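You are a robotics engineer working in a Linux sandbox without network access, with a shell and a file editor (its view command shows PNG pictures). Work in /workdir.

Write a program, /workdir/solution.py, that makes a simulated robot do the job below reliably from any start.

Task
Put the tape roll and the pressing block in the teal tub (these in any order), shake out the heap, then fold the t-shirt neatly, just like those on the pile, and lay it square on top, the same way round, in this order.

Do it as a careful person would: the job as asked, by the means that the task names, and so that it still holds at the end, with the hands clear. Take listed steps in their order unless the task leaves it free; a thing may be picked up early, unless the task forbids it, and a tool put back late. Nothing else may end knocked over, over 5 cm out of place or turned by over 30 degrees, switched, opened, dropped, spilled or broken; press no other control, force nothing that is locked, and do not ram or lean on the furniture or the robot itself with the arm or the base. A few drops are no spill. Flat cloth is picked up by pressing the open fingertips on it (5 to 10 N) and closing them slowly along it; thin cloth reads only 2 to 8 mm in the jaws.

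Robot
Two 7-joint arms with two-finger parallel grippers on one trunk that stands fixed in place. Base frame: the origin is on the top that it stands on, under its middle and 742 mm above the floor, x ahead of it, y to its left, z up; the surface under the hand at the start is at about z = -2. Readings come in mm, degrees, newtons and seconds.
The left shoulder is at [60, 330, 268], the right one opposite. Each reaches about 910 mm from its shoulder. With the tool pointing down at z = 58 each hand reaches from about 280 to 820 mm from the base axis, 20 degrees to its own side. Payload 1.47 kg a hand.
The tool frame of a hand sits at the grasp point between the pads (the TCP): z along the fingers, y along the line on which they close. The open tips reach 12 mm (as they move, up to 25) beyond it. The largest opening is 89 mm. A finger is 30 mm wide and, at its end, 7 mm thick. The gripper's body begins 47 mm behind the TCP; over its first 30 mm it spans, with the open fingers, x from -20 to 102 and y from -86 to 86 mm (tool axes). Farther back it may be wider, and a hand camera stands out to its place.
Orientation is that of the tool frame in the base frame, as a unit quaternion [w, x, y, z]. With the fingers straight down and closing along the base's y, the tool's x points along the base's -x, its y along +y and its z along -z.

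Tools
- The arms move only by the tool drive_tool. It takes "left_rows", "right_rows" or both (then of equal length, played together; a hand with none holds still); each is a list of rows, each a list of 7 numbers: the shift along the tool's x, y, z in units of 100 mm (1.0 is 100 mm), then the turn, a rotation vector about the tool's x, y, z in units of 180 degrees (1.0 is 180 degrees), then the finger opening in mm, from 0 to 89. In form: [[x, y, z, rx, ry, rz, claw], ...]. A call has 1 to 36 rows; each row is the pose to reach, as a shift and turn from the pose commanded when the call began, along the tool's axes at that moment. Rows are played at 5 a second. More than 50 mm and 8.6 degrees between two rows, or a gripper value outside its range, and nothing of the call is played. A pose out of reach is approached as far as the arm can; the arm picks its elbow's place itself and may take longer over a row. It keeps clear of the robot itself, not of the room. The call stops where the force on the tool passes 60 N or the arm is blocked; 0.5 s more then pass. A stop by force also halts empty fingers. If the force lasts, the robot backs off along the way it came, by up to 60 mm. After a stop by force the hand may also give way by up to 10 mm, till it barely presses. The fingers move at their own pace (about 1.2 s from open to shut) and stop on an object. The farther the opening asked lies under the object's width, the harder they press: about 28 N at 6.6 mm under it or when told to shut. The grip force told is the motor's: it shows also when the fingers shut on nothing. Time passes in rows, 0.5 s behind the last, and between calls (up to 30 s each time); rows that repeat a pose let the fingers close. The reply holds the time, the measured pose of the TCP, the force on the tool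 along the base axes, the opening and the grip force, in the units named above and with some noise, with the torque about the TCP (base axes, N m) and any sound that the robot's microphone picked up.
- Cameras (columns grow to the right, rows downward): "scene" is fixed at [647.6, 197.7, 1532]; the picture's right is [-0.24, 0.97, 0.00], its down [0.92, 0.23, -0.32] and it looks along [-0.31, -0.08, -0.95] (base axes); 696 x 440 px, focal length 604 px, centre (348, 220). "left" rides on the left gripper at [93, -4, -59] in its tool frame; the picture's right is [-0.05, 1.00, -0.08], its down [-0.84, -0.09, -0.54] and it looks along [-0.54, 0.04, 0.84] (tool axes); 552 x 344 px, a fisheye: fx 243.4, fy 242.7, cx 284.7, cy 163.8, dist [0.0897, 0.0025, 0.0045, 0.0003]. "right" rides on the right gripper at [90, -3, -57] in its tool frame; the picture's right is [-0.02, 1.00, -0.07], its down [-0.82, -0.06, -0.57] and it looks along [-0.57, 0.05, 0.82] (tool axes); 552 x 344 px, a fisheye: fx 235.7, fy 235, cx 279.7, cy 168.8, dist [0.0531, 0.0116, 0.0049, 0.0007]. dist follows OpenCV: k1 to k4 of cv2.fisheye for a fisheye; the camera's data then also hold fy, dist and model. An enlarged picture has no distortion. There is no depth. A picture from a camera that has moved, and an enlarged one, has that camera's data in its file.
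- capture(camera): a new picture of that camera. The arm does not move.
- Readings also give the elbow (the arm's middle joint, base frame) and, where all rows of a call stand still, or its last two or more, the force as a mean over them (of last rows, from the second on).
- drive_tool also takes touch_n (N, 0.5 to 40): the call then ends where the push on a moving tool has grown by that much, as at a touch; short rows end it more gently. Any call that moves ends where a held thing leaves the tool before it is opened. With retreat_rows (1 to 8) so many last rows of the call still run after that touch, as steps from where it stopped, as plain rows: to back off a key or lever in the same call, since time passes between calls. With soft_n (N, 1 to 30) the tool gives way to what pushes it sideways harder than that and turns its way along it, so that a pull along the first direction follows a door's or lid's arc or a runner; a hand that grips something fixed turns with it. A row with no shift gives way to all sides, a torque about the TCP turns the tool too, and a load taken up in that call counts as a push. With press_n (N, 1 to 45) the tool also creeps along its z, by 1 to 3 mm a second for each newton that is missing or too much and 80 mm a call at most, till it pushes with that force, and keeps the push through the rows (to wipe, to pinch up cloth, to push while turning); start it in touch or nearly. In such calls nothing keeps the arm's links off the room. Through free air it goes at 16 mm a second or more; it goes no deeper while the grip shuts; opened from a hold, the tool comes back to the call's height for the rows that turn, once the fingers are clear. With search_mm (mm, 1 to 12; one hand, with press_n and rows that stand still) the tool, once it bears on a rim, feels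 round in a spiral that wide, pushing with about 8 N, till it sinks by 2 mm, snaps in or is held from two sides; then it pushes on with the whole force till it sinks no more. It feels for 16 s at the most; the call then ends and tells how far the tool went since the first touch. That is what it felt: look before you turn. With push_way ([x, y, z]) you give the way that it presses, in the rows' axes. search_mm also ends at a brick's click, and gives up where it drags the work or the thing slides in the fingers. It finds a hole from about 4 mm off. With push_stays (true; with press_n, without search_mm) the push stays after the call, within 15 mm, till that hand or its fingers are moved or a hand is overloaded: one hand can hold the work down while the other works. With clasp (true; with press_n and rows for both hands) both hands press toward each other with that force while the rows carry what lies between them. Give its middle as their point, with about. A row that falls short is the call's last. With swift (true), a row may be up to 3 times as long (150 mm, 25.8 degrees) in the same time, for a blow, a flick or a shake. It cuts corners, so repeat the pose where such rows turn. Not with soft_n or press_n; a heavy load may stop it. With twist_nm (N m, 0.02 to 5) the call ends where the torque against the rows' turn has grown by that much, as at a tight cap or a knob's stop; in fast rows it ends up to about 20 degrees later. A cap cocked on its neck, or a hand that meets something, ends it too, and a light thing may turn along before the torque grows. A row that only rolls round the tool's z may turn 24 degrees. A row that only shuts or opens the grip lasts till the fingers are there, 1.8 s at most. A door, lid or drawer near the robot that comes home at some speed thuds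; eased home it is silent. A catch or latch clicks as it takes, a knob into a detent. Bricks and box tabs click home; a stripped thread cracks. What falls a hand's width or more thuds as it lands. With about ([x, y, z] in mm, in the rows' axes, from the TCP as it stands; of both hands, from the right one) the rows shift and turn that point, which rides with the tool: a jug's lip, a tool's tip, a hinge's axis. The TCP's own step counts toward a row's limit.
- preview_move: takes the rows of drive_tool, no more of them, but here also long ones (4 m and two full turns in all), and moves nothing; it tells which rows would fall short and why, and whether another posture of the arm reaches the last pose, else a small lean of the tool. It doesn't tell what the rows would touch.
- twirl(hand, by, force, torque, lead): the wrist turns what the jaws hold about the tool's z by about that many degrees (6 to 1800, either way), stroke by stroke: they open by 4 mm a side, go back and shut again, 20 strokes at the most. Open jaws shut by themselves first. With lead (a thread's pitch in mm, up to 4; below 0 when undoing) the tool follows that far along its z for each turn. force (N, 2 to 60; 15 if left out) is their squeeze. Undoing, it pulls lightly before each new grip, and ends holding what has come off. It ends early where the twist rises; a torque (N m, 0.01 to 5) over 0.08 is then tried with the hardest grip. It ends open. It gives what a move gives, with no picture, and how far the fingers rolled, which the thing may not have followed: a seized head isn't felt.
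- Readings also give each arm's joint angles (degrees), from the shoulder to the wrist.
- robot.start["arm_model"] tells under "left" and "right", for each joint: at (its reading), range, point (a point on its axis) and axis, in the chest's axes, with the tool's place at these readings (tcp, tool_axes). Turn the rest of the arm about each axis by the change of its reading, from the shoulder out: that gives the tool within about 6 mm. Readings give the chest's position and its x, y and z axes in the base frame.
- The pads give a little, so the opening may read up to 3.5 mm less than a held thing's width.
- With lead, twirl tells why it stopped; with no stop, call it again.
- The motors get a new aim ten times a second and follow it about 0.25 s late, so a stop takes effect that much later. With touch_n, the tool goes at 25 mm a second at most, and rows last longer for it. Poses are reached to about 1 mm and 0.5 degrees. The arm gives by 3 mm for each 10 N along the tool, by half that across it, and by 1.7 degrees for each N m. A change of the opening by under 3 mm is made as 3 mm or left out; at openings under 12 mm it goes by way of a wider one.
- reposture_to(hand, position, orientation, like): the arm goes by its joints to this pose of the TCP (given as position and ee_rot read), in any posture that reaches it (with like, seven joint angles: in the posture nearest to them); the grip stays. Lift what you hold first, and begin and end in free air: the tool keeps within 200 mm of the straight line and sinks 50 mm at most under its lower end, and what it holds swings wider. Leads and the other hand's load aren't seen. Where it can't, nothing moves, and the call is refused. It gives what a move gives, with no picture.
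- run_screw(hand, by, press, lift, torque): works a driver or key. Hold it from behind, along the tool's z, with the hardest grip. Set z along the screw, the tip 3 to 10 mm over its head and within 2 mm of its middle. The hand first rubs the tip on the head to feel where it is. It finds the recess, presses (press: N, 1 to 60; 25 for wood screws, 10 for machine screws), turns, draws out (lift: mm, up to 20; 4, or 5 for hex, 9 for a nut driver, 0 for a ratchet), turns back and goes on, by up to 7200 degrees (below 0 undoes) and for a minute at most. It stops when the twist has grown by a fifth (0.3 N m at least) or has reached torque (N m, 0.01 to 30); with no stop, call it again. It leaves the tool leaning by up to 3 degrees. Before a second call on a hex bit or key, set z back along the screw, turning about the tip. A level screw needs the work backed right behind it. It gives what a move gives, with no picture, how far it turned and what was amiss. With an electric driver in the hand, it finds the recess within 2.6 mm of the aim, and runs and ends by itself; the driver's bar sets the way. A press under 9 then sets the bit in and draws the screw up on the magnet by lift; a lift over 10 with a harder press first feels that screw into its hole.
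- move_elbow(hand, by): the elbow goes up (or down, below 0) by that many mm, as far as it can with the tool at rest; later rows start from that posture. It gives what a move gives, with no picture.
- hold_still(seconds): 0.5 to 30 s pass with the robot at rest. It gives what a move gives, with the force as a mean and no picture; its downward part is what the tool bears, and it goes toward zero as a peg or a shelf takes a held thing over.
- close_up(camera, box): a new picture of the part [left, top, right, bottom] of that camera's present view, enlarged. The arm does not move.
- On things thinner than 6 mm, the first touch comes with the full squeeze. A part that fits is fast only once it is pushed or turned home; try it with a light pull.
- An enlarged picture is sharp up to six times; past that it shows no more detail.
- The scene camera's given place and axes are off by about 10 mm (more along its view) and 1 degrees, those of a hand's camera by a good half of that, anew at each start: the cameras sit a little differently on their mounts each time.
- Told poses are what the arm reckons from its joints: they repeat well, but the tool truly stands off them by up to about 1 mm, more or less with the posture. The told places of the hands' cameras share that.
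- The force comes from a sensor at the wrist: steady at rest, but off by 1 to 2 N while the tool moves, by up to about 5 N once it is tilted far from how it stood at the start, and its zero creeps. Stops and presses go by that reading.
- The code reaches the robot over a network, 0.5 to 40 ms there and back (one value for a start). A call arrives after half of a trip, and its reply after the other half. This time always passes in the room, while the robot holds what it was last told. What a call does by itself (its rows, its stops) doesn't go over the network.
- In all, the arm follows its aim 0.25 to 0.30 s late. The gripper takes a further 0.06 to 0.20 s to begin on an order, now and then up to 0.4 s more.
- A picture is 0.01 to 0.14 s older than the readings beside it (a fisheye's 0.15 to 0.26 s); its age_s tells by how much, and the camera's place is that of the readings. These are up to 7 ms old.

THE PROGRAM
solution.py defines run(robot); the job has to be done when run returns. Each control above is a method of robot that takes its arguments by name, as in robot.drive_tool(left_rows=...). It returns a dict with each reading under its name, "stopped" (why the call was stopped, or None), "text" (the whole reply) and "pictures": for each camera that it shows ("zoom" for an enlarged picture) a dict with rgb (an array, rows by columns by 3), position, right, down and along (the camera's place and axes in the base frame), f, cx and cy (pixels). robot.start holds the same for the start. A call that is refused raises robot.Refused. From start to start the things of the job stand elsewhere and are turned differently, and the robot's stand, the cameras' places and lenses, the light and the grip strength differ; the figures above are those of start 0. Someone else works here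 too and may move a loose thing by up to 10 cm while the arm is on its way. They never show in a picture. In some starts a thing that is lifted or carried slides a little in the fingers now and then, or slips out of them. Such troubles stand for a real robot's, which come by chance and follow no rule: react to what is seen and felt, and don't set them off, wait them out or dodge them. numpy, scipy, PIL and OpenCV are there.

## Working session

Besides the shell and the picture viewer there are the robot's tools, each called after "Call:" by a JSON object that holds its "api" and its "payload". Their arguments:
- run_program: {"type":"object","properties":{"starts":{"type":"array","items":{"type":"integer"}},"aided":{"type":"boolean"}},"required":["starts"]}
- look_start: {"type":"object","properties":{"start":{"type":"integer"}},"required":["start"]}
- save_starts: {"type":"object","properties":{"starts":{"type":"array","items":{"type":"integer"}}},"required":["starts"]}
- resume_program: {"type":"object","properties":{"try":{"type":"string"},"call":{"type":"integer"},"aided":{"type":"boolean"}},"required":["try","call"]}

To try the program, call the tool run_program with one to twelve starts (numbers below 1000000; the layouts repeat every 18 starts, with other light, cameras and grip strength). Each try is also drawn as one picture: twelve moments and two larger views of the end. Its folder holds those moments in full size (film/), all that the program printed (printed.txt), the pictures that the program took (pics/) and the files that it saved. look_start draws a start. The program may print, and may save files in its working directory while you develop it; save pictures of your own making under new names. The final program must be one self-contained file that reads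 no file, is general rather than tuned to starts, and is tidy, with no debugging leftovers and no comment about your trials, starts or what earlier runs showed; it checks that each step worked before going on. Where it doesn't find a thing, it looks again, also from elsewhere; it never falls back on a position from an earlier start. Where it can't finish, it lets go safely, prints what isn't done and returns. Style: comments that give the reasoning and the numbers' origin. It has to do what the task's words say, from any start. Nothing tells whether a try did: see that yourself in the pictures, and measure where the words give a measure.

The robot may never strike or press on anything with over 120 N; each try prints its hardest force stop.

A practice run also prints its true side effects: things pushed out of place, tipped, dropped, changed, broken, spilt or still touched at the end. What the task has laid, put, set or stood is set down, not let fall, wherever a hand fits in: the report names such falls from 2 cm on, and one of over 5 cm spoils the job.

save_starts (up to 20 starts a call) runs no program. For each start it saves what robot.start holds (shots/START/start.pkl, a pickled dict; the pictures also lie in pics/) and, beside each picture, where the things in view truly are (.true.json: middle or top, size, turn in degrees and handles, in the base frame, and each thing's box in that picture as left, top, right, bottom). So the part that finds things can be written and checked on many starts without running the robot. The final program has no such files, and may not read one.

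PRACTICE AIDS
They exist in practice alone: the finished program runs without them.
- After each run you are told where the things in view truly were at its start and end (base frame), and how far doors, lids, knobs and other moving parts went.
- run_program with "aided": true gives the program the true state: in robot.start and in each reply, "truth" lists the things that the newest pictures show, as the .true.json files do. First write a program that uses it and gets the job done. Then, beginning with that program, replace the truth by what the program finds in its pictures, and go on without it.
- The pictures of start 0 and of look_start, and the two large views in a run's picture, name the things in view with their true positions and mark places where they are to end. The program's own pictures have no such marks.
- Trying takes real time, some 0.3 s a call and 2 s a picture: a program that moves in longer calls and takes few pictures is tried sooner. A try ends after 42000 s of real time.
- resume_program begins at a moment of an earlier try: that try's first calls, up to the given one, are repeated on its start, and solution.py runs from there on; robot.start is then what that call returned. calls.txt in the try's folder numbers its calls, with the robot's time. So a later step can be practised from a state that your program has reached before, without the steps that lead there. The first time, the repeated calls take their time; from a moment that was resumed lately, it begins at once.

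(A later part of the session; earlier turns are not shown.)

```bash
cd /workdir/dev; cat p2_view.py p3_things.py p4_bench.py
```

```text
# ---------------------------------------------------------------- pictures

class View:
    """A picture with its camera; axes holds the picture's right, down and along."""

    def __init__(self, picture):
        self.rgb = np.ascontiguousarray(picture["rgb"], np.uint8)
        self.position = np.array(picture["position"], float)
        self.axes = np.array([picture[k] for k in ("right", "down", "along")], float)
        self.focal = np.array([picture["f"], picture.get("fy", picture["f"])], float)
        self.centre = np.array([picture["cx"], picture["cy"]], float) - 0.5
        self.dist = picture["dist"] if picture.get("model") == "fisheye" else None
        # In logarithms, shade shifts all three colours alike and drops out of their differences.
        self.log = np.log(cv2.GaussianBlur(self.rgb.astype(np.float32), (0, 0), 0.8) + 3)

    def mounted(self, error):
        """Position and axes if the camera sits off by error (mm and radians, its own axes)."""
        return self.position + error[:3] @ self.axes, cv2.Rodrigues(error[3:])[0] @ self.axes

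    def correct(self, error):
        self.position, self.axes = self.mounted(error)
        return self

    def balance(self, table_points, expected=None):
        """Set red: how much redder than the table each pixel is (NaN where it is black).

        Each camera has its own colour cast, so the table is measured in the picture.
        """
        ratio = self.log[..., 0] - self.log[..., 1]
        ratio[(self.log.max(-1) < np.log(22)) & (ratio < 0.25)] = np.nan
        wood = self.sample(ratio, table_points)
        wood = wood[np.isfinite(wood)]
        level = np.median(wood) if expected is None else expected
        for _ in range(3):
            alike = wood[np.abs(wood - level) < 0.05]
            level = np.median(alike) if len(alike) > 50 else level
        self.red, self.wood = ratio - level, level
        return self

    def project(self, points):
        own = (np.asarray(points, float) - self.position) @ self.axes.T
        if self.dist is None:
            return self.centre + self.focal * own[..., :2] / np.maximum(own[..., 2:], 1e-3)
        off_axis = np.linalg.norm(own[..., :2], axis=-1, keepdims=True) + 1e-9
        angle = np.arctan2(off_axis, own[..., 2:])
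        bent = angle * np.polyval([*self.dist[::-1], 1.0], angle ** 2)
        return self.centre + self.focal * bent * own[..., :2] / off_axis

    def sample(self, image, points):
        """An image of this view's size, read at a 2-D array of points; NaN outside."""
        pixels = self.project(points).astype(np.float32)
        return cv2.remap(image.astype(np.float32), pixels, None, cv2.INTER_LINEAR,
                         borderValue=(np.nan,) * 4)


def find_front_edge(views):
    """The table's frame: its origin lies on the front edge, straight ahead of the robot.

    Table and floor are both wood.  But from view to view the floor's planks
    shift, and only a line in the table's own plane stays in its place.
    """
    plane, lines = at_height(grid(Frame([0, 0], 0), (380, 760), (-480, 420), 2), 0), []
    for view in views:
        slope = ndimage.gaussian_filter(view.sample(view.log, plane), (1.5, 8, 0), order=(1, 0, 0), truncate=2)
        size = np.linalg.norm(slope, axis=-1)
        lines.append(np.clip(np.log(size / np.nanmedian(size) + 1e-3), -0.5, 1.2))
    everywhere, best = np.nansum(lines, 0).ravel(), (-np.inf, None)
    for angle in np.arange(-12, 12.1, 0.25):
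        strips = (Frame([0, 0], angle).to_own(plane)[..., 0] // 2).astype(int).ravel()
        score = np.bincount(strips, everywhere)
        score = score - ndimage.median_filter(score, 25)
        if score.max() > best[0]:
            best = (score.max(), Frame([(2 * score.argmax() + 1) / towards(angle)[0], 0], angle))
            ratio = score.max() / score[abs(np.arange(len(score)) - score.argmax()) > 8].max()  #dev
    best[1].ratio = ratio; note('edge', best[1].origin, best[1].angle, ratio)  #dev
    return best[1]


def grid(frame, first, second, step):
    """Points of the table's plane, step mm apart, over these ranges of a frame's axes."""
    own = np.meshgrid(np.arange(*first, step), np.arange(*second, step), indexing="ij")
    return frame.to_base(np.stack(own, -1))


def mount_errors(shots, table):
    """How each hand's camera sits off its stated mount, from (hand, view) pairs.

    Features are matched between views from above; with the right mounts, the
    two rays to a feature meet.
    """
    plane = at_height(grid(table, (-560, 0), (-520, 520), 1.3), 20)
    sift, features = cv2.SIFT_create(1500, contrastThreshold=0.008), []
    for hand, view in shots:
        grey = view.sample(view.log.mean(-1), plane)
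        usable = ndimage.binary_erosion(np.isfinite(grey), iterations=6)
        grey = np.nan_to_num(128 + 90 * (grey - np.nanmedian(grey)), nan=128)
        keys, looks = sift.detectAndCompute(np.clip(grey, 0, 255).astype(np.uint8),
                                            usable.astype(np.uint8))
        places = table.to_base(np.array([k.pt[::-1] for k in keys]) * 1.3 + [-560, -520])
        features.append((places, looks, (at_height(places, 20) - view.position) @ view.axes.T))
    pairs, matcher = [], cv2.BFMatcher()
    for a, (places_a, looks_a, rays_a) in enumerate(features):
        for b, (places_b, looks_b, rays_b) in enumerate(features[:a]):
            near = np.linalg.norm(places_a[:, None] - places_b, axis=2) < 70
            found = [(m[0].queryIdx, m[0].trainIdx)
                     for m in matcher.knnMatch(looks_a, looks_b, 2, near.astype(np.uint8))
                     if len(m) == 2 and m[0].distance < min(0.7 * m[1].distance, 230)]
            if found:
                i, j = np.array(found).T
                pairs.append((a, b, rays_a[i], rays_b[j]))
    spread = np.array([4, 4, 5, 0.01, 0.01, 0.01])      # the stated errors of the mounts

    def misses(scaled):
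        errors = dict(zip(HANDS, scaled.reshape(2, 6) * spread))
        cameras = [view.mounted(errors[hand]) for hand, view in shots]
        parts = [0.5 * scaled]
        for a, b, rays_a, rays_b in pairs:
            across = np.cross(rays_a @ cameras[a][1], rays_b @ cameras[b][1])
            parts.append(across @ (cameras[a][0] - cameras[b][0]) / np.linalg.norm(across, axis=1))
        return np.concatenate(parts)

    scaled = np.zeros(12)
    for tolerance in (5.0, 2.0, 0.8):
        scaled = least_squares(misses, scaled, loss="cauchy", f_scale=tolerance).x
    note('calib', len(misses(scaled)), int((abs(misses(scaled))<1.5).sum()), float(np.median(abs(misses(scaled)))), scaled)  #dev
    return dict(zip(HANDS, scaled.reshape(2, 6) * spread))


# ---------------------------------------------------------------- the rigid things and the pile
#
# Sizes are the things' usual ones in mm; the fits find what they are this time.

BLOCK_SIZE, BLOCK_HEIGHT = (116.0, 44.0), 36.0
TAPE_HEIGHT = 20.0
TUB_HEIGHT, TUB_WALL, TUB_FLOOR = 41.0, 6.0, 4.0     # the wall counts the rim's lip
PILE_HEIGHT = 46.0                                   # a board and two folded shirts
# How much redder than the table, as log(red / green): about half of each thing's contrast.
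CLOTH_RED, BLOCK_RED, TUB_RED = 0.14, 0.07, -0.3


class Box(Frame):
    """A thing with a rectangular footprint; its length lies along the first axis."""

    def __init__(self, origin, angle, size, height):
        super().__init__(origin, angle)
        self.size, self.height = np.array(size, float), height

    def corners(self, margin=0.0):
        return self.to_base([[1, 1], [-1, 1], [-1, -1], [1, -1]] * (self.size / 2 + margin))

    def solid(self, foot, margin=0.0, pieces=1):
        """Points round its bottom and its top, so many pieces to a side."""
        corners = self.corners(margin)
        ring = np.linspace(corners, np.roll(corners, 1, 0), pieces, endpoint=False).reshape(-1, 2)
        return np.vstack([at_height(ring, z) for z in (foot, foot + self.height)])

    def distance(self, points):
        """How far points lie outside the footprint (below 0: inside)."""
        return (np.abs(self.to_own(points)) - self.size / 2).max(-1)


def box_round(points, height):
    origin, size, angle = cv2.minAreaRect(np.asarray(points, np.float32))
    if size[0] < size[1]:
        size, angle = size[::-1], angle + 90
    return Box(origin, wrap(angle, 180), size, height)


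def disc(radius):
    return cv2.getStructuringElement(cv2.MORPH_ELLIPSE, (2 * int(radius) + 1,) * 2)


def opened(mask, radius):
    return cv2.morphologyEx(mask.astype(np.uint8), cv2.MORPH_OPEN, disc(radius)) > 0


def closed(mask, radius):
    mask = cv2.morphologyEx(mask.astype(np.uint8), cv2.MORPH_CLOSE, disc(radius))
    return ndimage.binary_fill_holes(mask)


def blobs(mask, least=1):
    """The connected parts of a mask, the largest first."""
    labels, _ = ndimage.label(mask)
    areas = np.bincount(labels.ravel())[1:]
    return [labels == k + 1 for k in np.argsort(-areas) if areas[k] >= least]


def border(mask, plane):
    """The points of a plane's grid that outline a mask, in order."""
    lines, _ = cv2.findContours(mask.astype(np.uint8), cv2.RETR_EXTERNAL, cv2.CHAIN_APPROX_NONE)
    if not lines:
        return np.zeros((0, 2))
    columns, rows = np.vstack(lines)[:, 0].T
    return plane[rows, columns]


def redness(views, plane, z):
    """What all views that see a point agree on: the weakest of their contrasts."""
    each = np.array([view.sample(view.red, at_height(plane, z)) for view in views])
    weakest = np.nan_to_num(np.abs(each), nan=9).argmin(0)
    return np.nan_to_num(np.take_along_axis(each, weakest[None], 0)[0])


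def fit_box(view, guess, foot, level):
    """Refine a box so that its silhouette runs where the view's redness passes level."""
    half, top = guess.size / 2 + 40, foot + guess.height
    plane = grid(guess, (-half[0], half[0]), (-half[1], half[1]), 0.7)
    red = view.sample(view.red, at_height(plane, top))
    mask = closed(opened(red / level > 1, 2), 2)
    seen = ndimage.binary_erosion(np.isfinite(red), iterations=4)
    points = plane[mask & ~ndimage.binary_erosion(mask) & seen]
    points = points[np.abs(guess.distance(points)) < 22]
    if len(points) < guess.size.sum():
        return None

    def misses(values):
        rays = Box(values[:2], values[2], values[3:], guess.height).solid(foot) - view.position
        shadow = view.position[:2] + rays[:, :2] * (top - view.position[2]) / rays[:, 2:]
        normals = towards(values[2] + np.arange(0, 360, 10)).T
        return (points @ normals.T - (shadow @ normals.T).max(0)).max(1)

    values = np.r_[guess.origin, guess.angle, guess.size]
    for tolerance in (4.0, 1.0):
        values = least_squares(misses, values, loss="cauchy", f_scale=tolerance).x
    # Half of the circumference has to be there, and about the size that was expected.
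    if (np.abs(misses(values)) < 2).sum() * 0.7 < values[3:].sum() \
            or np.abs(values[3:] - guess.size).max() > 25:
        return None
    return Box(values[:2], values[2], values[3:], guess.height)


def find_tub(views, plane, foot):
    """The large teal patch."""
    teal = closed(opened(redness(views, plane, foot + TUB_HEIGHT) < TUB_RED, 1), 6)
    for part in blobs(teal, 2000):
        tub = box_round(plane[part], TUB_HEIGHT)
        if 160 < tub.size[0] < 250 and 110 < tub.size[1] < 190:
            return tub
    return None


def find_block(views, plane, foot, where=True):
    """A reddish bar of the block's size with none of that colour beside it (2 mm grid)."""
    red = np.clip(redness(views, plane, foot + BLOCK_HEIGHT) / (2 * BLOCK_RED), 0, 1)
    offsets = plane[:81, :81] - plane[40, 40]
    best = (0.45, None)
    for angle in range(-90, 90, 6):
        along, across = np.moveaxis(Frame([0, 0], angle).to_own(offsets), -1, 0)
        parts = [(abs(along) < 52) & (abs(across) < 17), (abs(abs(along) - 73) < 6) & (abs(across) < 17),
                 (abs(along) < 52) & (abs(across - 33) < 5), (abs(along) < 52) & (abs(across + 33) < 5)]
        inside, ends, left, right = (
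            cv2.filter2D(red, -1, (part / part.sum()).astype(np.float32)) for part in parts)
        score = inside - 0.3 * ends - 0.3 * (left + right) - 0.3 * np.maximum(left, right)
        score *= where
        if score.max() > best[0]:
            centre = plane[np.unravel_index(score.argmax(), score.shape)]
            best = (score.max(), Box(centre, angle, BLOCK_SIZE, BLOCK_HEIGHT))
    note('block score', round(float(best[0]),2))  #dev
    return best[1]


def find_tape(views, plane, foot, where=True):
    """The middle of a ring with a dark hole.

    The glossy face may mirror a lamp and lose its colour, so the hole counts most.
    """
    top, spokes = foot + TAPE_HEIGHT, towards(np.arange(0, 360, 30)).T
    view = views[-1]
    bright = view.log[..., 0]
    light = cv2.GaussianBlur(view.sample(bright, at_height(plane, top)), (0, 0), 0.7)
    red = np.clip(redness(views, plane, top), -0.05, 0.15)

    def round_about(image, radius):
        return np.array([ndimage.shift(image, s * radius / 2, order=0, cval=np.nan) for s in spokes])

    hole = np.sort(round_about(light, 18) - round_about(light, 8), axis=0)[1]
    ring = round_about(red, 18).mean(0) - np.median(round_about(red, 38), axis=0)
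    score = np.nan_to_num(np.minimum(hole, 0.4) + 3 * ring) * (hole > 0.05) * where
    score *= np.median(round_about(red, 18), axis=0) > 0
    note('tape score', round(float(score.max()),2))  #dev
    if score.max() < 0.5:
        return None
    centre = plane[np.unravel_index(score.argmax(), score.shape)]
    spokes, radii = towards(np.arange(0, 360, 10)).T, np.arange(5, 19, 0.25)
    for _ in range(3):
        profile = np.exp(view.sample(bright, at_height(centre + spokes[:, None] * radii[:, None], top)))
        rim = radii[np.nan_to_num(ndimage.gaussian_filter1d(profile, 2, order=1)).argmax(1)]
        circle = np.c_[spokes, np.ones(len(spokes))]
        centre = centre + least_squares(lambda v: circle @ v - rim, [0, 0, 12], loss="soft_l1").x[:2]
    return centre


def find_pile(views, plane, foot):
    """The patch of cloth that is a rectangle with a print on it."""
    cloth = opened(redness(views, plane, foot + PILE_HEIGHT) > CLOTH_RED, 1)
    best = (0.84, None)
    for part in blobs(opened(closed(cloth, 2), 12), 6000):
        pile = box_round(plane[part], PILE_HEIGHT)
        filled = part.sum() * 4 / pile.size.prod() + min((part & ~cloth).sum() / part.sum(), 0.05)
        if filled > best[0] and pile.size[0] < 270:
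            best = (filled, pile)
    return best[1]


def measure_pile(view, guess, foot):
    """The top shirt, seen from above, with the first axis from its collar to its fold."""
    plane = grid(guess, (-150, 150), (-135, 135), 1.0)
    parts = blobs(opened(closed(redness([view], plane, foot + PILE_HEIGHT) > CLOTH_RED, 2), 2), 20000)
    if not parts:
        return None
    pile = box_round(plane[parts[0]], PILE_HEIGHT)
    # The neckline and the sloping shoulders leave the collar's end of the rectangle emptier.
    along = pile.to_own(plane[parts[0]])[:, 0]
    end = pile.size[0] / 2 - 20
    if (along > end).sum() < (along < -end).sum():
        pile = Box(pile.origin, wrap(pile.angle + 180), pile.size, PILE_HEIGHT)
    return pile


# ---------------------------------------------------------------- the work place

TABLE_DEPTH = 780.0             # from the front edge to the wall behind the robot
FARTHEST_EDGE = 620.0           # with the robot's back at that wall: the safe guess to begin with
ZOOM_BOX = [130, 0, 430, 240]   # the part of a hand's picture that the fingers leave free


class Bench:
    """The table and what stands on it, as far as the cameras and a touch have told."""

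    def __init__(self, robot):
        self.robot = robot
        self.mover = Mover(robot)
        self.set_table(Frame([FARTHEST_EDGE, 0], 0))
        self.mounts = {h: np.zeros(6) for h in HANDS}
        self.wood, self.level = {}, 0.0
        self.tub = self.pile = None

    def set_table(self, table):
        self.table = table
        self.plane = grid(table, (-570, 30), (-560, 520), 2)
        self.mover.back_wall = Frame(table.to_base([-TABLE_DEPTH, 0]), table.angle)

    def lookouts(self):
        """Poses from which both hands see the table; the first looks straight down on it."""
        edge = self.table.origin[0]
        return [{h: to([edge - back, SIDE[h] * y], z, SIDE[h] * yaw, [ahead, SIDE[h] * out], OPEN)
                 for h in HANDS}
                for back, y, z, yaw, ahead, out in ((180, 150, 430, 0, -20, 0),
                                                    (190, 230, 330, 90, 0, -12),
                                                    (160, 170, 300, 180, 10, 0),
                                                    (190, 200, 300, 265, 0, 0))]

    def look(self, hand, enlarged=False):
        if enlarged:
            picture = self.robot.close_up(camera=hand, box=ZOOM_BOX)["pictures"]["zoom"]
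        else:
            picture = self.robot.capture(camera=hand)["pictures"][hand]
        wood = at_height(grid(self.table, (-600, -10), (-450, 450), 8), self.level)
        view = View(picture).correct(self.mounts[hand])
        view.balance(wood, self.wood.get((hand, enlarged)))
        self.wood.setdefault((hand, enlarged), view.wood)
        return view

    def overview(self):
        """Sharp views of the table's middle, from above."""
        self.mover.travel(self.lookouts()[0])
        return [self.look(h, enlarged=True) for h in HANDS]

    def search(self, finder, what, enlarged=False):
        """What finder makes of the table, from the first lookout that shows it."""
        for lookout in self.lookouts():
            self.mover.travel(lookout)
            found = finder([self.look(h, enlarged) for h in HANDS], self.plane, self.level)
            if found is not None:
                return found
        raise Trouble(f"the {what} is not to be seen")

    def over(self, hand, xy, height, yaw=None, grip=None):
        """The goal with the fingertips this high over the table."""
        return self.mover.tips_to(hand, xy, self.level + height, yaw, grip)

    def get_ready(self):
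        """Take a safe posture, calibrate the cameras and feel for the table."""
        first = self.lookouts()[0]
        self.mover.go({"right": first["right"]})
        for hand in HANDS[::-1]:
            self.mover.take_posture(hand, first[hand])
        self.mover.travel(first)
        wide = {h: self.look(h) for h in HANDS}
        shots = []
        for lookout in self.lookouts():
            self.mover.travel(lookout)
            shots += [(h, self.look(h, enlarged=True)) for h in HANDS]
        self.mounts = mount_errors(shots, self.table)
        self.set_table(find_front_edge([view.correct(self.mounts[h]) for h, view in shots]))
        wide = [wide[h].correct(self.mounts[h]) for h in HANDS]
        self.feel_table(wide)
        self.tub = find_tub(wide, self.plane, self.level) or self.search(find_tub, "tub")
        self.pile = find_pile(wide, self.plane, self.level) or self.search(find_pile, "pile")

    def feel_table(self, views):
        """Touch the middle of the largest bare patch that a hand reaches upright."""
        own = self.table.to_own(self.plane)
        taken = opened(np.abs(redness(views, self.plane, 15)) > BLOCK_RED, 2)
        room = ndimage.distance_transform_edt(~taken)
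        room[(own[..., 0] > -45) | (self.plane[..., 0] < 280) | (np.abs(self.plane[..., 1]) > 200)] = 0
        spot = self.plane[np.unravel_index(room.argmax(), room.shape)]
        hand = "left" if spot[1] > -50 else "right"
        # The camera goes to the side that is away from the heap in the table's middle.
        yaw = SIDE[hand] * 170 + np.clip(wrap(heading(self.table.to_base([-230, -50]) - spot)
                                              - SIDE[hand] * 170), -100, 100)
        self.mover.travel({hand: self.over(hand, spot, 140, yaw, 0), **self.aside(OTHER[hand])})
        self.mover.go({hand: self.over(hand, spot, 25)})
        if not self.mover.go({hand: self.over(hand, spot, -20), "step": 3}, touch_n=3):
            raise Trouble("the table is not where it should be")
        self.level = self.mover.place(hand)[2] - TIP
        note('level', self.level, self.mover.force(hand), self.robot.things['tape roll']['foot_top_z'][0] if self.robot.things else 0)  #dev

    def cloth(self, views, height=4):
        """Where on the plane's grid the loose shirt is: red that isn't pile or in the tub."""
        points, each = at_height(self.plane, self.level + height), []
        for view in views:
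            red = view.red.copy()
            for box in (self.tub, self.pile):
                outline = cv2.convexHull(view.project(box.solid(self.level, 8, 6)).astype(np.int32))
                cv2.fillConvexPoly(red, outline, float("nan"))
            each.append(view.sample(red, points))
        on_table = self.table.to_own(self.plane)[..., 0] < 12
        return opened((np.fmin.reduce(each) > CLOTH_RED) & on_table, 1)

    def keep_clear(self):
        """From now on, no hand may come near the tub or the pile."""
        self.mover.obstacles = {name: (box, self.level + box.height)
                                for name, box in (("tub", self.tub), ("pile", self.pile))}

    def aside(self, hand):
        """The goal that takes an idle hand out of the other's way."""
        place = [self.table.origin[0] - 170, SIDE[hand] * 340]
        return {hand: self.over(hand, place, 230, SIDE[hand] * 250)}
```

```bash
cd /workdir/dev; cat p6_cloth.py p7_open.py
```

```text
# ---------------------------------------------------------------- handling cloth
#
# A spot is a point on the cloth's edge and the way that leads outward from there.
# A waypoint maps each holding hand to (xy, height over the table, turn since the pinch).

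PINCH_N = 7.0       # the middle of the advised 5 to 10 N
TAUT_N = 3.0        # the least pull that stands out of the force sensor's errors
BITE = 26.0         # so much cloth goes into a pinch; a pleat that small springs flat again


class Handler:
    """Pinches, lifts, stretches, shakes and releases cloth."""

    def __init__(self, bench):
        self.bench, self.mover = bench, bench.mover
        self.yaw = {}       # of each hand that holds cloth, as it was at the pinch

    def legs(self, waypoints, **more):
        legs = [dict(more) for _ in waypoints]
        for leg, waypoint in zip(legs, waypoints):
            for hand, (xy, height, turn) in waypoint.items():
                goal = leg[hand] = self.bench.over(hand, xy, height, self.yaw[hand] + turn)
                # At the end of the wrist's range, the cloth takes a slight twist.
                goal[3] += np.clip(self.mover.nearest_yaw(hand, goal, goal[3]) - goal[3], -25, 25)
        return legs

    def carry(self, *waypoints, step=ROW_MM):
        self.mover.go(*self.legs(waypoints, step=step))
        self.check_grip()

    def check_grip(self):
        if min(self.mover.width(h) for h in self.yaw) < 1:
            raise Trouble("there is no cloth in the jaws")

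    def grips(self, hand, held, outward):
        """The ways to close the jaws on a point, as (cost, yaw); across the cloth's edge is best."""
        lean, found = self.bench.over(hand, held, 0)[4:6], []
        for off in range(-540, 541, 10):
            yaw = heading(outward) + 90 + off
            # Both tips have to meet the table, however the hand leans.
            if self.mover.nearest_yaw(hand, held, yaw) == yaw and abs(lean @ towards(yaw + 90)) < 3:
                found.append((abs(wrap(off, 180)) ** 2 / 10 + 0.05 * abs(yaw - SIDE[hand] * 250), yaw))
        return found

    def plan(self, choices, route, bite, thickness):
        """Choose spots and grips from which the route can be driven.

        Returns where the hands start, their legs down to the cloth, and where the jaws meet.
        """
        bench, mover, objections = self.bench, self.mover, []
        holding, opening, options = dict(self.yaw), bite + 10, []
        for extra, spots in choices:
            held = {h: edge - bite * outward for h, (edge, outward) in spots.items()}
            for grips in product(*(self.grips(h, held[h], spots[h][1]) for h in spots)):
                costs, yaws = zip(*grips)
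                options.append((extra + sum(costs), spots, held, dict(zip(spots, yaws))))
        empty = [] if holding else HANDS        # while one hand holds, the other is near already
        for cost, spots, held, yaws in sorted(options, key=lambda option: option[0])[:600]:
            self.yaw = {**holding, **yaws}
            middles = {h: held[h] + opening / 2 * along_jaws(yaws[h], spots[h][1]) for h in spots}
            above, down = ({h: bench.over(h, middles[h], height, yaws[h], opening) for h in spots}
                           for height in (CLEAR + thickness, thickness + 5))
            shut = {h: bench.over(h, held[h], thickness + 5, grip=0) for h in spots}
            after = [down, shut, *self.legs(route(held))]
            start = {h: mover.home(h, self.yaw.get(h, SIDE[h] * 250)) for h in empty}
            idle = {h: bench.aside(h)[h] for h in empty if h not in spots}
            objection = mover.glance([{**idle, **down}, *after[1:]])
            for way in [] if objection else ways(above):
                objection = mover.objection([idle, *way, *after], start)
                if not objection:
                    note('plan', round(cost), {h: round(y) for h, y in yaws.items()})  #dev
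                    return start, [idle, *way, down], {h: held[h] - middles[h] for h in spots}, held
                note('objection', objection)  #dev
            objections.append(objection)
        self.yaw = holding
        note('NOWAY', *{o.split(' at ')[0]: o for o in objections[::-1]}.values())  #dev
        raise Trouble(f"there is no way to pinch there: {objections[:1]}")

    def pinch(self, choices, route=lambda held: [], bite=BITE, thickness=4):
        """Pinch at the best of these (cost, {hand: spot}); returns the route's waypoints from there.

        The inner finger stays put, so that it doesn't drag the whole shirt along.
        """
        mover = self.mover
        start, legs, shifts, held = self.plan(choices, route, bite, thickness)
        if start:
            mover.go_home(start)
        for hand, state in start.items():
            mover.take_posture(hand, state)
        mover.go(*legs)
        shut = {h: to(mover.state[h][:2] + shift, grip=0) for h, shift in shifts.items()}
        mover.go({"rows": 3}, {**shut, "rows": 5, "ease": True}, press_n=PINCH_N)
        note('pinch', {h: mover.width(h) for h in held})  #dev
        self.check_grip()
        return route(held)

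    def release(self, outward, sweep=0.0):
        """Open toward the cloth's free edge; a sweep that way unrolls the pleat."""
        mover, hands, self.yaw = self.mover, list(self.yaw), {}
        for share in (1.0, 0.5, 0.0):       # less of it where there is no room
            opened_at = {h: mover.state[h][:2] + share * 12 * along_jaws(mover.state[h][3], outward) for h in hands}
            legs = [{**{h: to(opened_at[h], grip=mover.width(h) + 12 + 12 * share) for h in hands}, "rows": 3},
                    {**{h: to(opened_at[h] + share * sweep * outward) for h in hands}, "step": 12},
                    {**{h: to(z=mover.state[h][2] + 50) for h in hands}, "step": 25}]
            if not mover.objection(legs):
                break
        if share < 1: note('plan share', share)  #dev
        mover.go(*legs)

    def span(self):
        return float(np.linalg.norm(self.mover.tips("left") - self.mover.tips("right")))

    def stretch(self):
        """Pull the hands apart until the cloth between them is taut; returns their distance."""
        mover = self.mover
        apart = unit(mover.tips("left") - mover.tips("right")) * (530 - self.span()) / 2
        ends = {h: mover.tips(h) + SIDE[h] * apart for h in HANDS}
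        mover.go({**{h: mover.tips_to(h, end, end[2]) for h, end in ends.items()}, "step": 5},
                 touch_n=TAUT_N)
        note('stretch', self.span())  #dev
        self.check_grip()
        return self.span()

    def shake(self):
        """Jerk the holding hands down and up, with some slack between them."""
        top = {h: self.mover.state[h].copy() for h in self.yaw}
        middle = np.mean([state[:2] for state in top.values()], axis=0)
        for state in top.values():
            state[:2] += 8 * unit(middle - state[:2])
        low = {h: to(state[:2] + 25 * unit(middle - state[:2]), state[2] - 100) for h, state in top.items()}
        self.mover.go(low, top, low, top, PAUSE, swift=True)


def along_jaws(yaw, outward):
    """The line on which the jaws close, pointing outward."""
    return towards(heading(outward) + wrap(yaw + 90 - heading(outward), 180))


def abreast(frame, ahead, height, span, turn=0.0):
    """The waypoint with the hands side by side, across a frame's first axis."""
    return {h: (frame.to_base([ahead, SIDE[h] * span / 2]), height, turn) for h in HANDS}


# ---------------------------------------------------------------- seeing the shirt
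#
# The shirt's own frame has its origin in the middle of the hem and points to the collar.

# Hem corner, armpit, the sleeve's two corners, shoulder and collar, measured on the flat shirt.
HALF_SHIRT = np.array([[0, 156], [253, 156], [250, 195], [325, 243], [390, 135], [415, 68], [430, 53]], float)
HEM, LENGTH = 2 * HALF_SHIRT[0, 1], HALF_SHIRT[-1, 0]


def shirt_outline():
    half = np.vstack([np.linspace(a, b, 7) for a, b in zip(HALF_SHIRT, HALF_SHIRT[1:])])
    return np.vstack([half, half[::-1] * [1, -1]])


class Cloth:
    """The loose shirt as seen from above: the points that it covers, and its outline."""

    def __init__(self, bench, views, height=4):
        parts = blobs(bench.cloth(views, height), 400)
        if not parts:
            raise Trouble("the shirt is not to be seen")
        whole = closed(parts[0], 2)
        self.points, self.outline = bench.plane[whole], border(whole, bench.plane)
        # The white print leaves holes of some 3000 square mm in the red.
        self.shows_print = (whole & ~parts[0]).sum() * 4 > 1000
        note('cloth', len(self.points) * 4, (whole & ~parts[0]).sum() * 4)  #dev

    def corner(self, scores):
        """The spot at the point with the best score."""
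        tip = self.points[np.argmax(scores)]
        return tip, unit(tip - self.points[np.linalg.norm(self.points - tip, axis=1) < 40].mean(0))

    def hem(self):
        """A straight edge of the hem's length between two square corners: its frame and length."""
        line, best = self.outline[::2], (-np.inf, None)
        twice, gaps = np.vstack([line, line]), np.linalg.norm(line[:, None] - line, axis=2)
        back, ahead = np.roll(line, 14, 0) - line, np.roll(line, -14, 0) - line      # about 60 mm
        sharp = np.linalg.norm(back + ahead, axis=1) / np.linalg.norm(back - ahead, axis=1)
        corners = (sharp > 0.5) & (sharp == ndimage.maximum_filter1d(sharp, 15, mode="wrap"))
        for a, b in np.argwhere((np.abs(gaps - HEM) < 0.13 * HEM) & corners & corners[:, None]):
            edge = twice[a:b + len(line) * (b < a) + 1]
            frame = Frame((line[a] + line[b]) / 2, heading(line[b] - line[a]) + 90)
            if frame.to_own(self.points.mean(0))[0] < 0:
                frame = Frame(frame.origin, frame.angle + 180)
            bend = np.abs(frame.to_own(edge)[:, 0]).max()
            square = min(unit(back[a]) @ frame.axes[0], unit(ahead[b]) @ frame.axes[0])
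            score = 100 * square - bend - abs(gaps[a, b] - HEM) / 2
            if bend < 22 and square > 0.75 and score > best[0]:
                best = (score, (frame, gaps[a, b]))
        return best[1]

    def extent(self, frame, axis, sign, places):
        """How far the cloth reaches along one of a frame's axes, at these places on the other."""
        own = frame.to_own(self.points)
        return np.array([sign * np.max(sign * own[np.abs(own[:, 1 - axis] - place) < 4, axis], initial=-999)
                         for place in places])

    def side(self, frame, sign, first, last):
        """The line of one long side: its place at the hem, its slope and how ragged it is."""
        places = np.linspace(first, last, 15)
        reach = self.extent(frame, 1, sign, places)
        slope, start = np.polyfit(places, reach, 1)
        return np.array([start, slope, np.abs(start + slope * places - reach).max()])

    def squared(self, frame, middle):
        """The frame moved onto a middle line (as side gives it) and to the hem; and the length."""
        frame = Frame(frame.to_base([0, middle[0]]), frame.angle + np.degrees(np.arctan(middle[1])))
        across = np.arange(-70, 71, 7)
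        hem = np.median(self.extent(frame, 0, -1, across))
        return Frame(frame.to_base([hem, 0]), frame.angle), self.extent(frame, 0, 1, across).max() - hem

    def spread(self):
        """The shirt's frame and width if its body lies flat and whole, else None."""
        hem = self.hem()
        if hem is None:
            return None
        left, right = (self.side(hem[0], sign, 50, 200) for sign in (1, -1))
        frame, length = self.squared(hem[0], (left + right) / 2)
        widths = (left - right)[0] + (left - right)[1] * np.array([50, 200])
        shoulders = length - self.extent(frame, 0, 1, [-125, -85, 85, 125])
        note('spread', frame.origin, frame.angle, length, widths, left[2], right[2], shoulders)  #dev
        if np.abs(widths - HEM).max() < 28 and max(left[2], right[2]) < 14 \
                and abs(length - LENGTH) < 45 and shoulders.max() < 70:
            return frame, widths.mean()
        return None


# ---------------------------------------------------------------- shaking out

class Opener:
    """Turns the heap into a shirt that lies flat on its front."""

    def __init__(self, bench, handler):
        self.bench, self.mover, self.handler = bench, bench.mover, handler
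        sides = (bench.table.to_own(bench.pile.corners(15))[:, 1].min(),
                 bench.table.to_own(bench.tub.corners())[:, 1].max())
        # On the front edge, halfway between the pile's board and the tub.
        self.gap = Frame(bench.table.to_base([0, np.mean(sides)]), bench.table.angle)
        self.gap_width = sides[0] - sides[1]
        self.place = self.choose_place()
        note('gap', self.gap.origin, np.array(sides), 'place', self.place.origin, self.place.angle)  #dev

    def choose_place(self):
        """Where the flat shirt, and the fingers that fold it, have most room."""
        bench, outline, best = self.bench, shirt_outline(), (-np.inf, None)
        body = np.clip(outline, [0, -HEM / 2], [LENGTH, HEM / 2])
        fingers = [[0, 160], [0, -160], [50, 160], [50, -160], [315, 190], [315, -190]]
        shoulders = np.array([arm.points[0][:2] for arm in self.mover.arms.values()])
        for x, y, angle in product(range(100, 260, 10), range(-120, 60, 10), range(-28, 13, 4)):
            place = Frame([x, y], angle)
            cloth, spots = place.to_base(outline), place.to_base(fingers)
            room = np.array([bench.pile.distance(place.to_base(body)).min() - 15,
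                             bench.pile.distance(cloth).min() / 2 + 20, bench.tub.distance(cloth).min() / 2 + 20,
                             bench.pile.distance(spots).min() - 25, bench.tub.distance(spots).min() - 20,
                             5 - bench.table.to_own(cloth)[:, 0].max(), -place.to_own([0, 0])[0] - 115,
                             np.linalg.norm(spots[:, None] - shoulders, axis=2).min() / 2 - 70])
            score = -np.exp(-room / 15).sum() - 0.005 * abs(angle)
            if score > best[0]:
                best = (score, place)
        return best[1]

    def pick_up(self, cloth):
        """Pinch what sticks out of the heap most; there it is only a few layers thick."""
        bench, points, choices = self.bench, cloth.points, []
        room = np.minimum.reduce([bench.pile.distance(points) - 55, bench.tub.distance(points) - 45,
                                  points[:, 0] - 150, -bench.table.to_own(points)[:, 0] - 15])
        scores = np.linalg.norm(points - points.mean(0), axis=1) + 2 * np.minimum(room, 0)
        for rank in range(3):
            spot = cloth.corner(scores)
            choices += [(25 * rank - 0.02 * SIDE[h] * spot[0][1], {h: spot}) for h in HANDS]
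            scores = scores - 100 * (np.linalg.norm(points - spot[0], axis=1) < 60)
        self.handler.pinch(choices, bite=42, thickness=20)
        return next(iter(self.handler.yaw))

    def draw_onto_table(self, waypoint, watchers, nearest):
        """Draw the hands in, to x = nearest, and then up, until the shirt's far end lies on the table."""
        for _ in range(7):
            cloth = Cloth(self.bench, [self.bench.look(h) for h in watchers])
            overhang = self.gap.to_own(cloth.points)[:, 0].max() + 20
            if overhang < 0:
                return cloth
            back = np.clip(min(xy[0] for xy, _, _ in waypoint.values()) - nearest, 0, 15 + 1.5 * overhang)
            waypoint = {h: (xy - back * self.gap.axes[0], height + 15 + 1.5 * overhang - back, turn)
                        for h, (xy, height, turn) in waypoint.items()}
            self.handler.carry(waypoint)
        raise Trouble("the shirt still hangs over the table's edge")

    def take_lowest(self, holder, height):
        """Shake the shirt out from one hand; the other takes what hung lowest.

        Drawn in over the table's edge, the shirt stays taut, with that point at its end.
        """
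        bench, handler, picker, side = self.bench, self.handler, OTHER[holder], SIDE[holder]
        handler.yaw[holder] = side * 230
        middle = self.gap.to_base([-200, side * 20])
        handler.carry({holder: ((self.mover.tips(holder)[:2] + middle) / 2, 220, 0)}, {holder: (middle, 520, 0)})
        self.mover.take_posture(holder, self.mover.state[holder])
        handler.shake()
        inner = {holder: (self.gap.to_base([-290, 20 + side * 50]), height, 0)}
        handler.carry({holder: (self.gap.to_base([55, 0]), 420, 0)}, {holder: (self.gap.to_base([45, 0]), 220, 0)},
                      inner)
        self.mover.reach({picker: bench.over(picker, self.gap.to_base([-70, -side * 90]), 200, -side * 260, 55)})
        self.draw_onto_table(inner, [picker], 180)
        # As the holder comes down, the cloth lets it make room for the other hand.
        tips = self.mover.tips(holder)
        slack = 0.6 * (tips[2] - bench.level - 40)
        refuge = np.array([170, side * 110]) - tips[:2]
        handler.carry({holder: (tips[:2] + unit(refuge) * min(slack, np.linalg.norm(refuge)), 40, 0)})
        cloth, apex = Cloth(bench, [bench.look(picker)]), tips[:2] - 400 * self.gap.axes[0]
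        handler.pinch([(0, {picker: cloth.corner(np.linalg.norm(cloth.points - apex, axis=1))})], bite=32)

    def let_go(self, hand, goal):
        del self.handler.yaw[hand]
        self.mover.go({hand: to(grip=55)})
        self.mover.reach({hand: goal})

    def show_lower_edge(self):
        """Stretch and shake the shirt between both hands, and lay what hangs lowest on the table."""
        handler, gap = self.handler, self.gap
        handler.yaw = {h: SIDE[h] * 260 for h in HANDS}
        tips = {h: self.mover.tips(h) for h in HANDS}
        # The hands swing round each other, as they may stand one behind the other.
        halfway = Frame((tips["left"] + tips["right"]) / 2,
                        gap.angle + wrap(heading(tips["left"] - tips["right"]) - 90 - gap.angle) / 2)
        span = max(handler.span(), 260)
        handler.carry(abreast(halfway, 30, 260, span - 20), abreast(gap, -130, 370, span))
        span = handler.stretch()
        handler.shake()
        last = abreast(gap, -240, 160, min(span - 30, 410))
        handler.carry(abreast(gap, 30, 340, span - 20), abreast(gap, 10, 260, span - 20), last, step=40)
        return self.draw_onto_table(last, HANDS, 240)

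    def shake_out(self, cloth):
        """From any heap to a shirt whose hem lies flat at the front.

        Two hand-overs to the lowest point end at a hem corner and the opposite
        sleeve.  Between them the free sleeve hangs lowest, nearer to the hem's
        hand, and once that hand has taken it, the hem hangs level.
        """
        bench, handler, gap = self.bench, self.handler, self.gap
        first = self.pick_up(cloth)
        self.take_lowest(first, 140)
        self.let_go(first, bench.aside(first)[first])
        self.take_lowest(OTHER[first], 250)
        for attempt in range(4):
            cloth = self.show_lower_edge()
            if cloth.hem() or attempt == 3:
                break
            tip, _ = cloth.corner(gap.to_own(cloth.points)[:, 0])
            hand = "left" if gap.to_own(tip)[1] > 0 else "right"
            note('lowest', tip, gap.to_own(tip))  #dev
            handler.carry(abreast(gap, -270, self.mover.tips(hand)[2] - 70, 280))
            self.let_go(hand, bench.over(hand, tip + [0, SIDE[hand] * 70], 220))
            cloth = Cloth(bench, [bench.look(hand)])
            handler.pinch([(0, {hand: cloth.corner(gap.to_own(cloth.points)[:, 0])})], bite=32)
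        near = max(-330, 170 - gap.origin[0])
        handler.carry(abreast(gap, near + 20, 90, 270), abreast(gap, near, 35, min(270, self.gap_width - 90)), step=35)
        handler.release(-gap.axes[0])

    def take_hem(self, hem, frame, path):
        """Pinch both hem corners; returns the waypoints for a path (ahead, height) along a frame."""
        edge, length = hem
        # If the hem lies lengthways, the left hand takes its near end: turn_over counts on that.
        across = edge.axes[1] * np.sign(edge.axes[1] @ towards(self.gap.angle + 125))
        spots = {h: (edge.origin + SIDE[h] * (length / 2 - 16) * across, -edge.axes[0]) for h in HANDS}
        turn = wrap(frame.angle + 90 - heading(across))
        return self.handler.pinch([(0, spots)], lambda held: [abreast(frame, *point, length - 28, turn) for point in path])

    def lay_flat(self, hem):
        """Shake the shirt by its hem and draw it in over the table's edge, which smooths it."""
        edge = -self.bench.table.to_own(self.place.origin)[0] / (self.place.axes[0] @ self.gap.axes[0])
        out = min(edge, LENGTH + 30) + 65
        up, *down = self.take_hem(hem, self.place, [(280, 440), (out, 410), (out, 240), (out - 170, 120),
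                                                    (BITE + 50, 60), (BITE, 8)])
        self.handler.carry(up)
        self.handler.shake()
        self.handler.carry(*down, step=38)
        self.handler.release(-self.place.axes[0], BITE)

    def turn_over(self, hem):
        """Lay the hem lengthways, so that the hands can swap corners: that turns the shirt over."""
        across = Frame(self.gap.to_base([-190, 0]), self.gap.angle - 90)
        end = max(-130, 70 - self.gap_width / 2)
        self.handler.carry(*self.take_hem(hem, across, [(30, 440), (end + 210, 400), (end + 150, 130),
                                                        (end + 50, 35), (end, 8)]), step=38)
        self.handler.release(-across.axes[0], BITE)

    def open_out(self):
        """Look and act until the shirt lies face down at its place; returns its frame and width."""
        by_hem = 4      # steps by the hem since the last shaking out; so the heap is shaken first
        for _ in range(12):
            try:
                cloth = Cloth(self.bench, self.bench.overview())
                hem, spread = cloth.hem(), cloth.spread()
                note('STAGE', by_hem, hem and (hem[0].origin.round(), round(hem[0].angle), round(hem[1])), bool(spread), cloth.shows_print)  #dev
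                placed = spread and abs(wrap(spread[0].angle - self.place.angle)) < 15 \
                    and np.linalg.norm(spread[0].origin - self.place.origin) < 45
                by_hem += 1
                if placed and not cloth.shows_print:
                    return spread
                if hem is None or by_hem > 4:
                    by_hem = 0
                    self.shake_out(cloth)
                elif placed:
                    self.turn_over(hem)
                else:
                    self.lay_flat(hem)
            except Trouble as trouble:
                print("Trying again to open out the shirt:", trouble)
                note('TROUBLE', trouble)  #dev
                self.put_down()
        raise Trouble("the shirt does not come to lie flat")

    def put_down(self):
        """Lower whatever cloth is still held onto the middle of the table, and let go."""
        handler, mover = self.handler, self.mover
        holding = [h for h in HANDS if mover.state[h][6] == 0 and mover.width(h) >= 1]
        handler.yaw = {h: mover.state[h][3] for h in holding[:1]}
        idle = [h for h in HANDS if h not in handler.yaw]
        mover.go({**{h: to(grip=min(mover.width(h) + 25, OPEN)) for h in idle}, "rows": 3})
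        mover.go_home(idle)
        for hand in list(handler.yaw):
            mover.travel(self.bench.aside(OTHER[hand]))
            middle = self.gap.to_base([-200, 0])
            handler.yaw[hand] = mover.nearest_yaw(hand, middle, handler.yaw[hand])
            handler.carry({hand: (middle, 480, 0)}, {hand: (middle, 70, 0)})
            handler.release(self.gap.axes[0])
```

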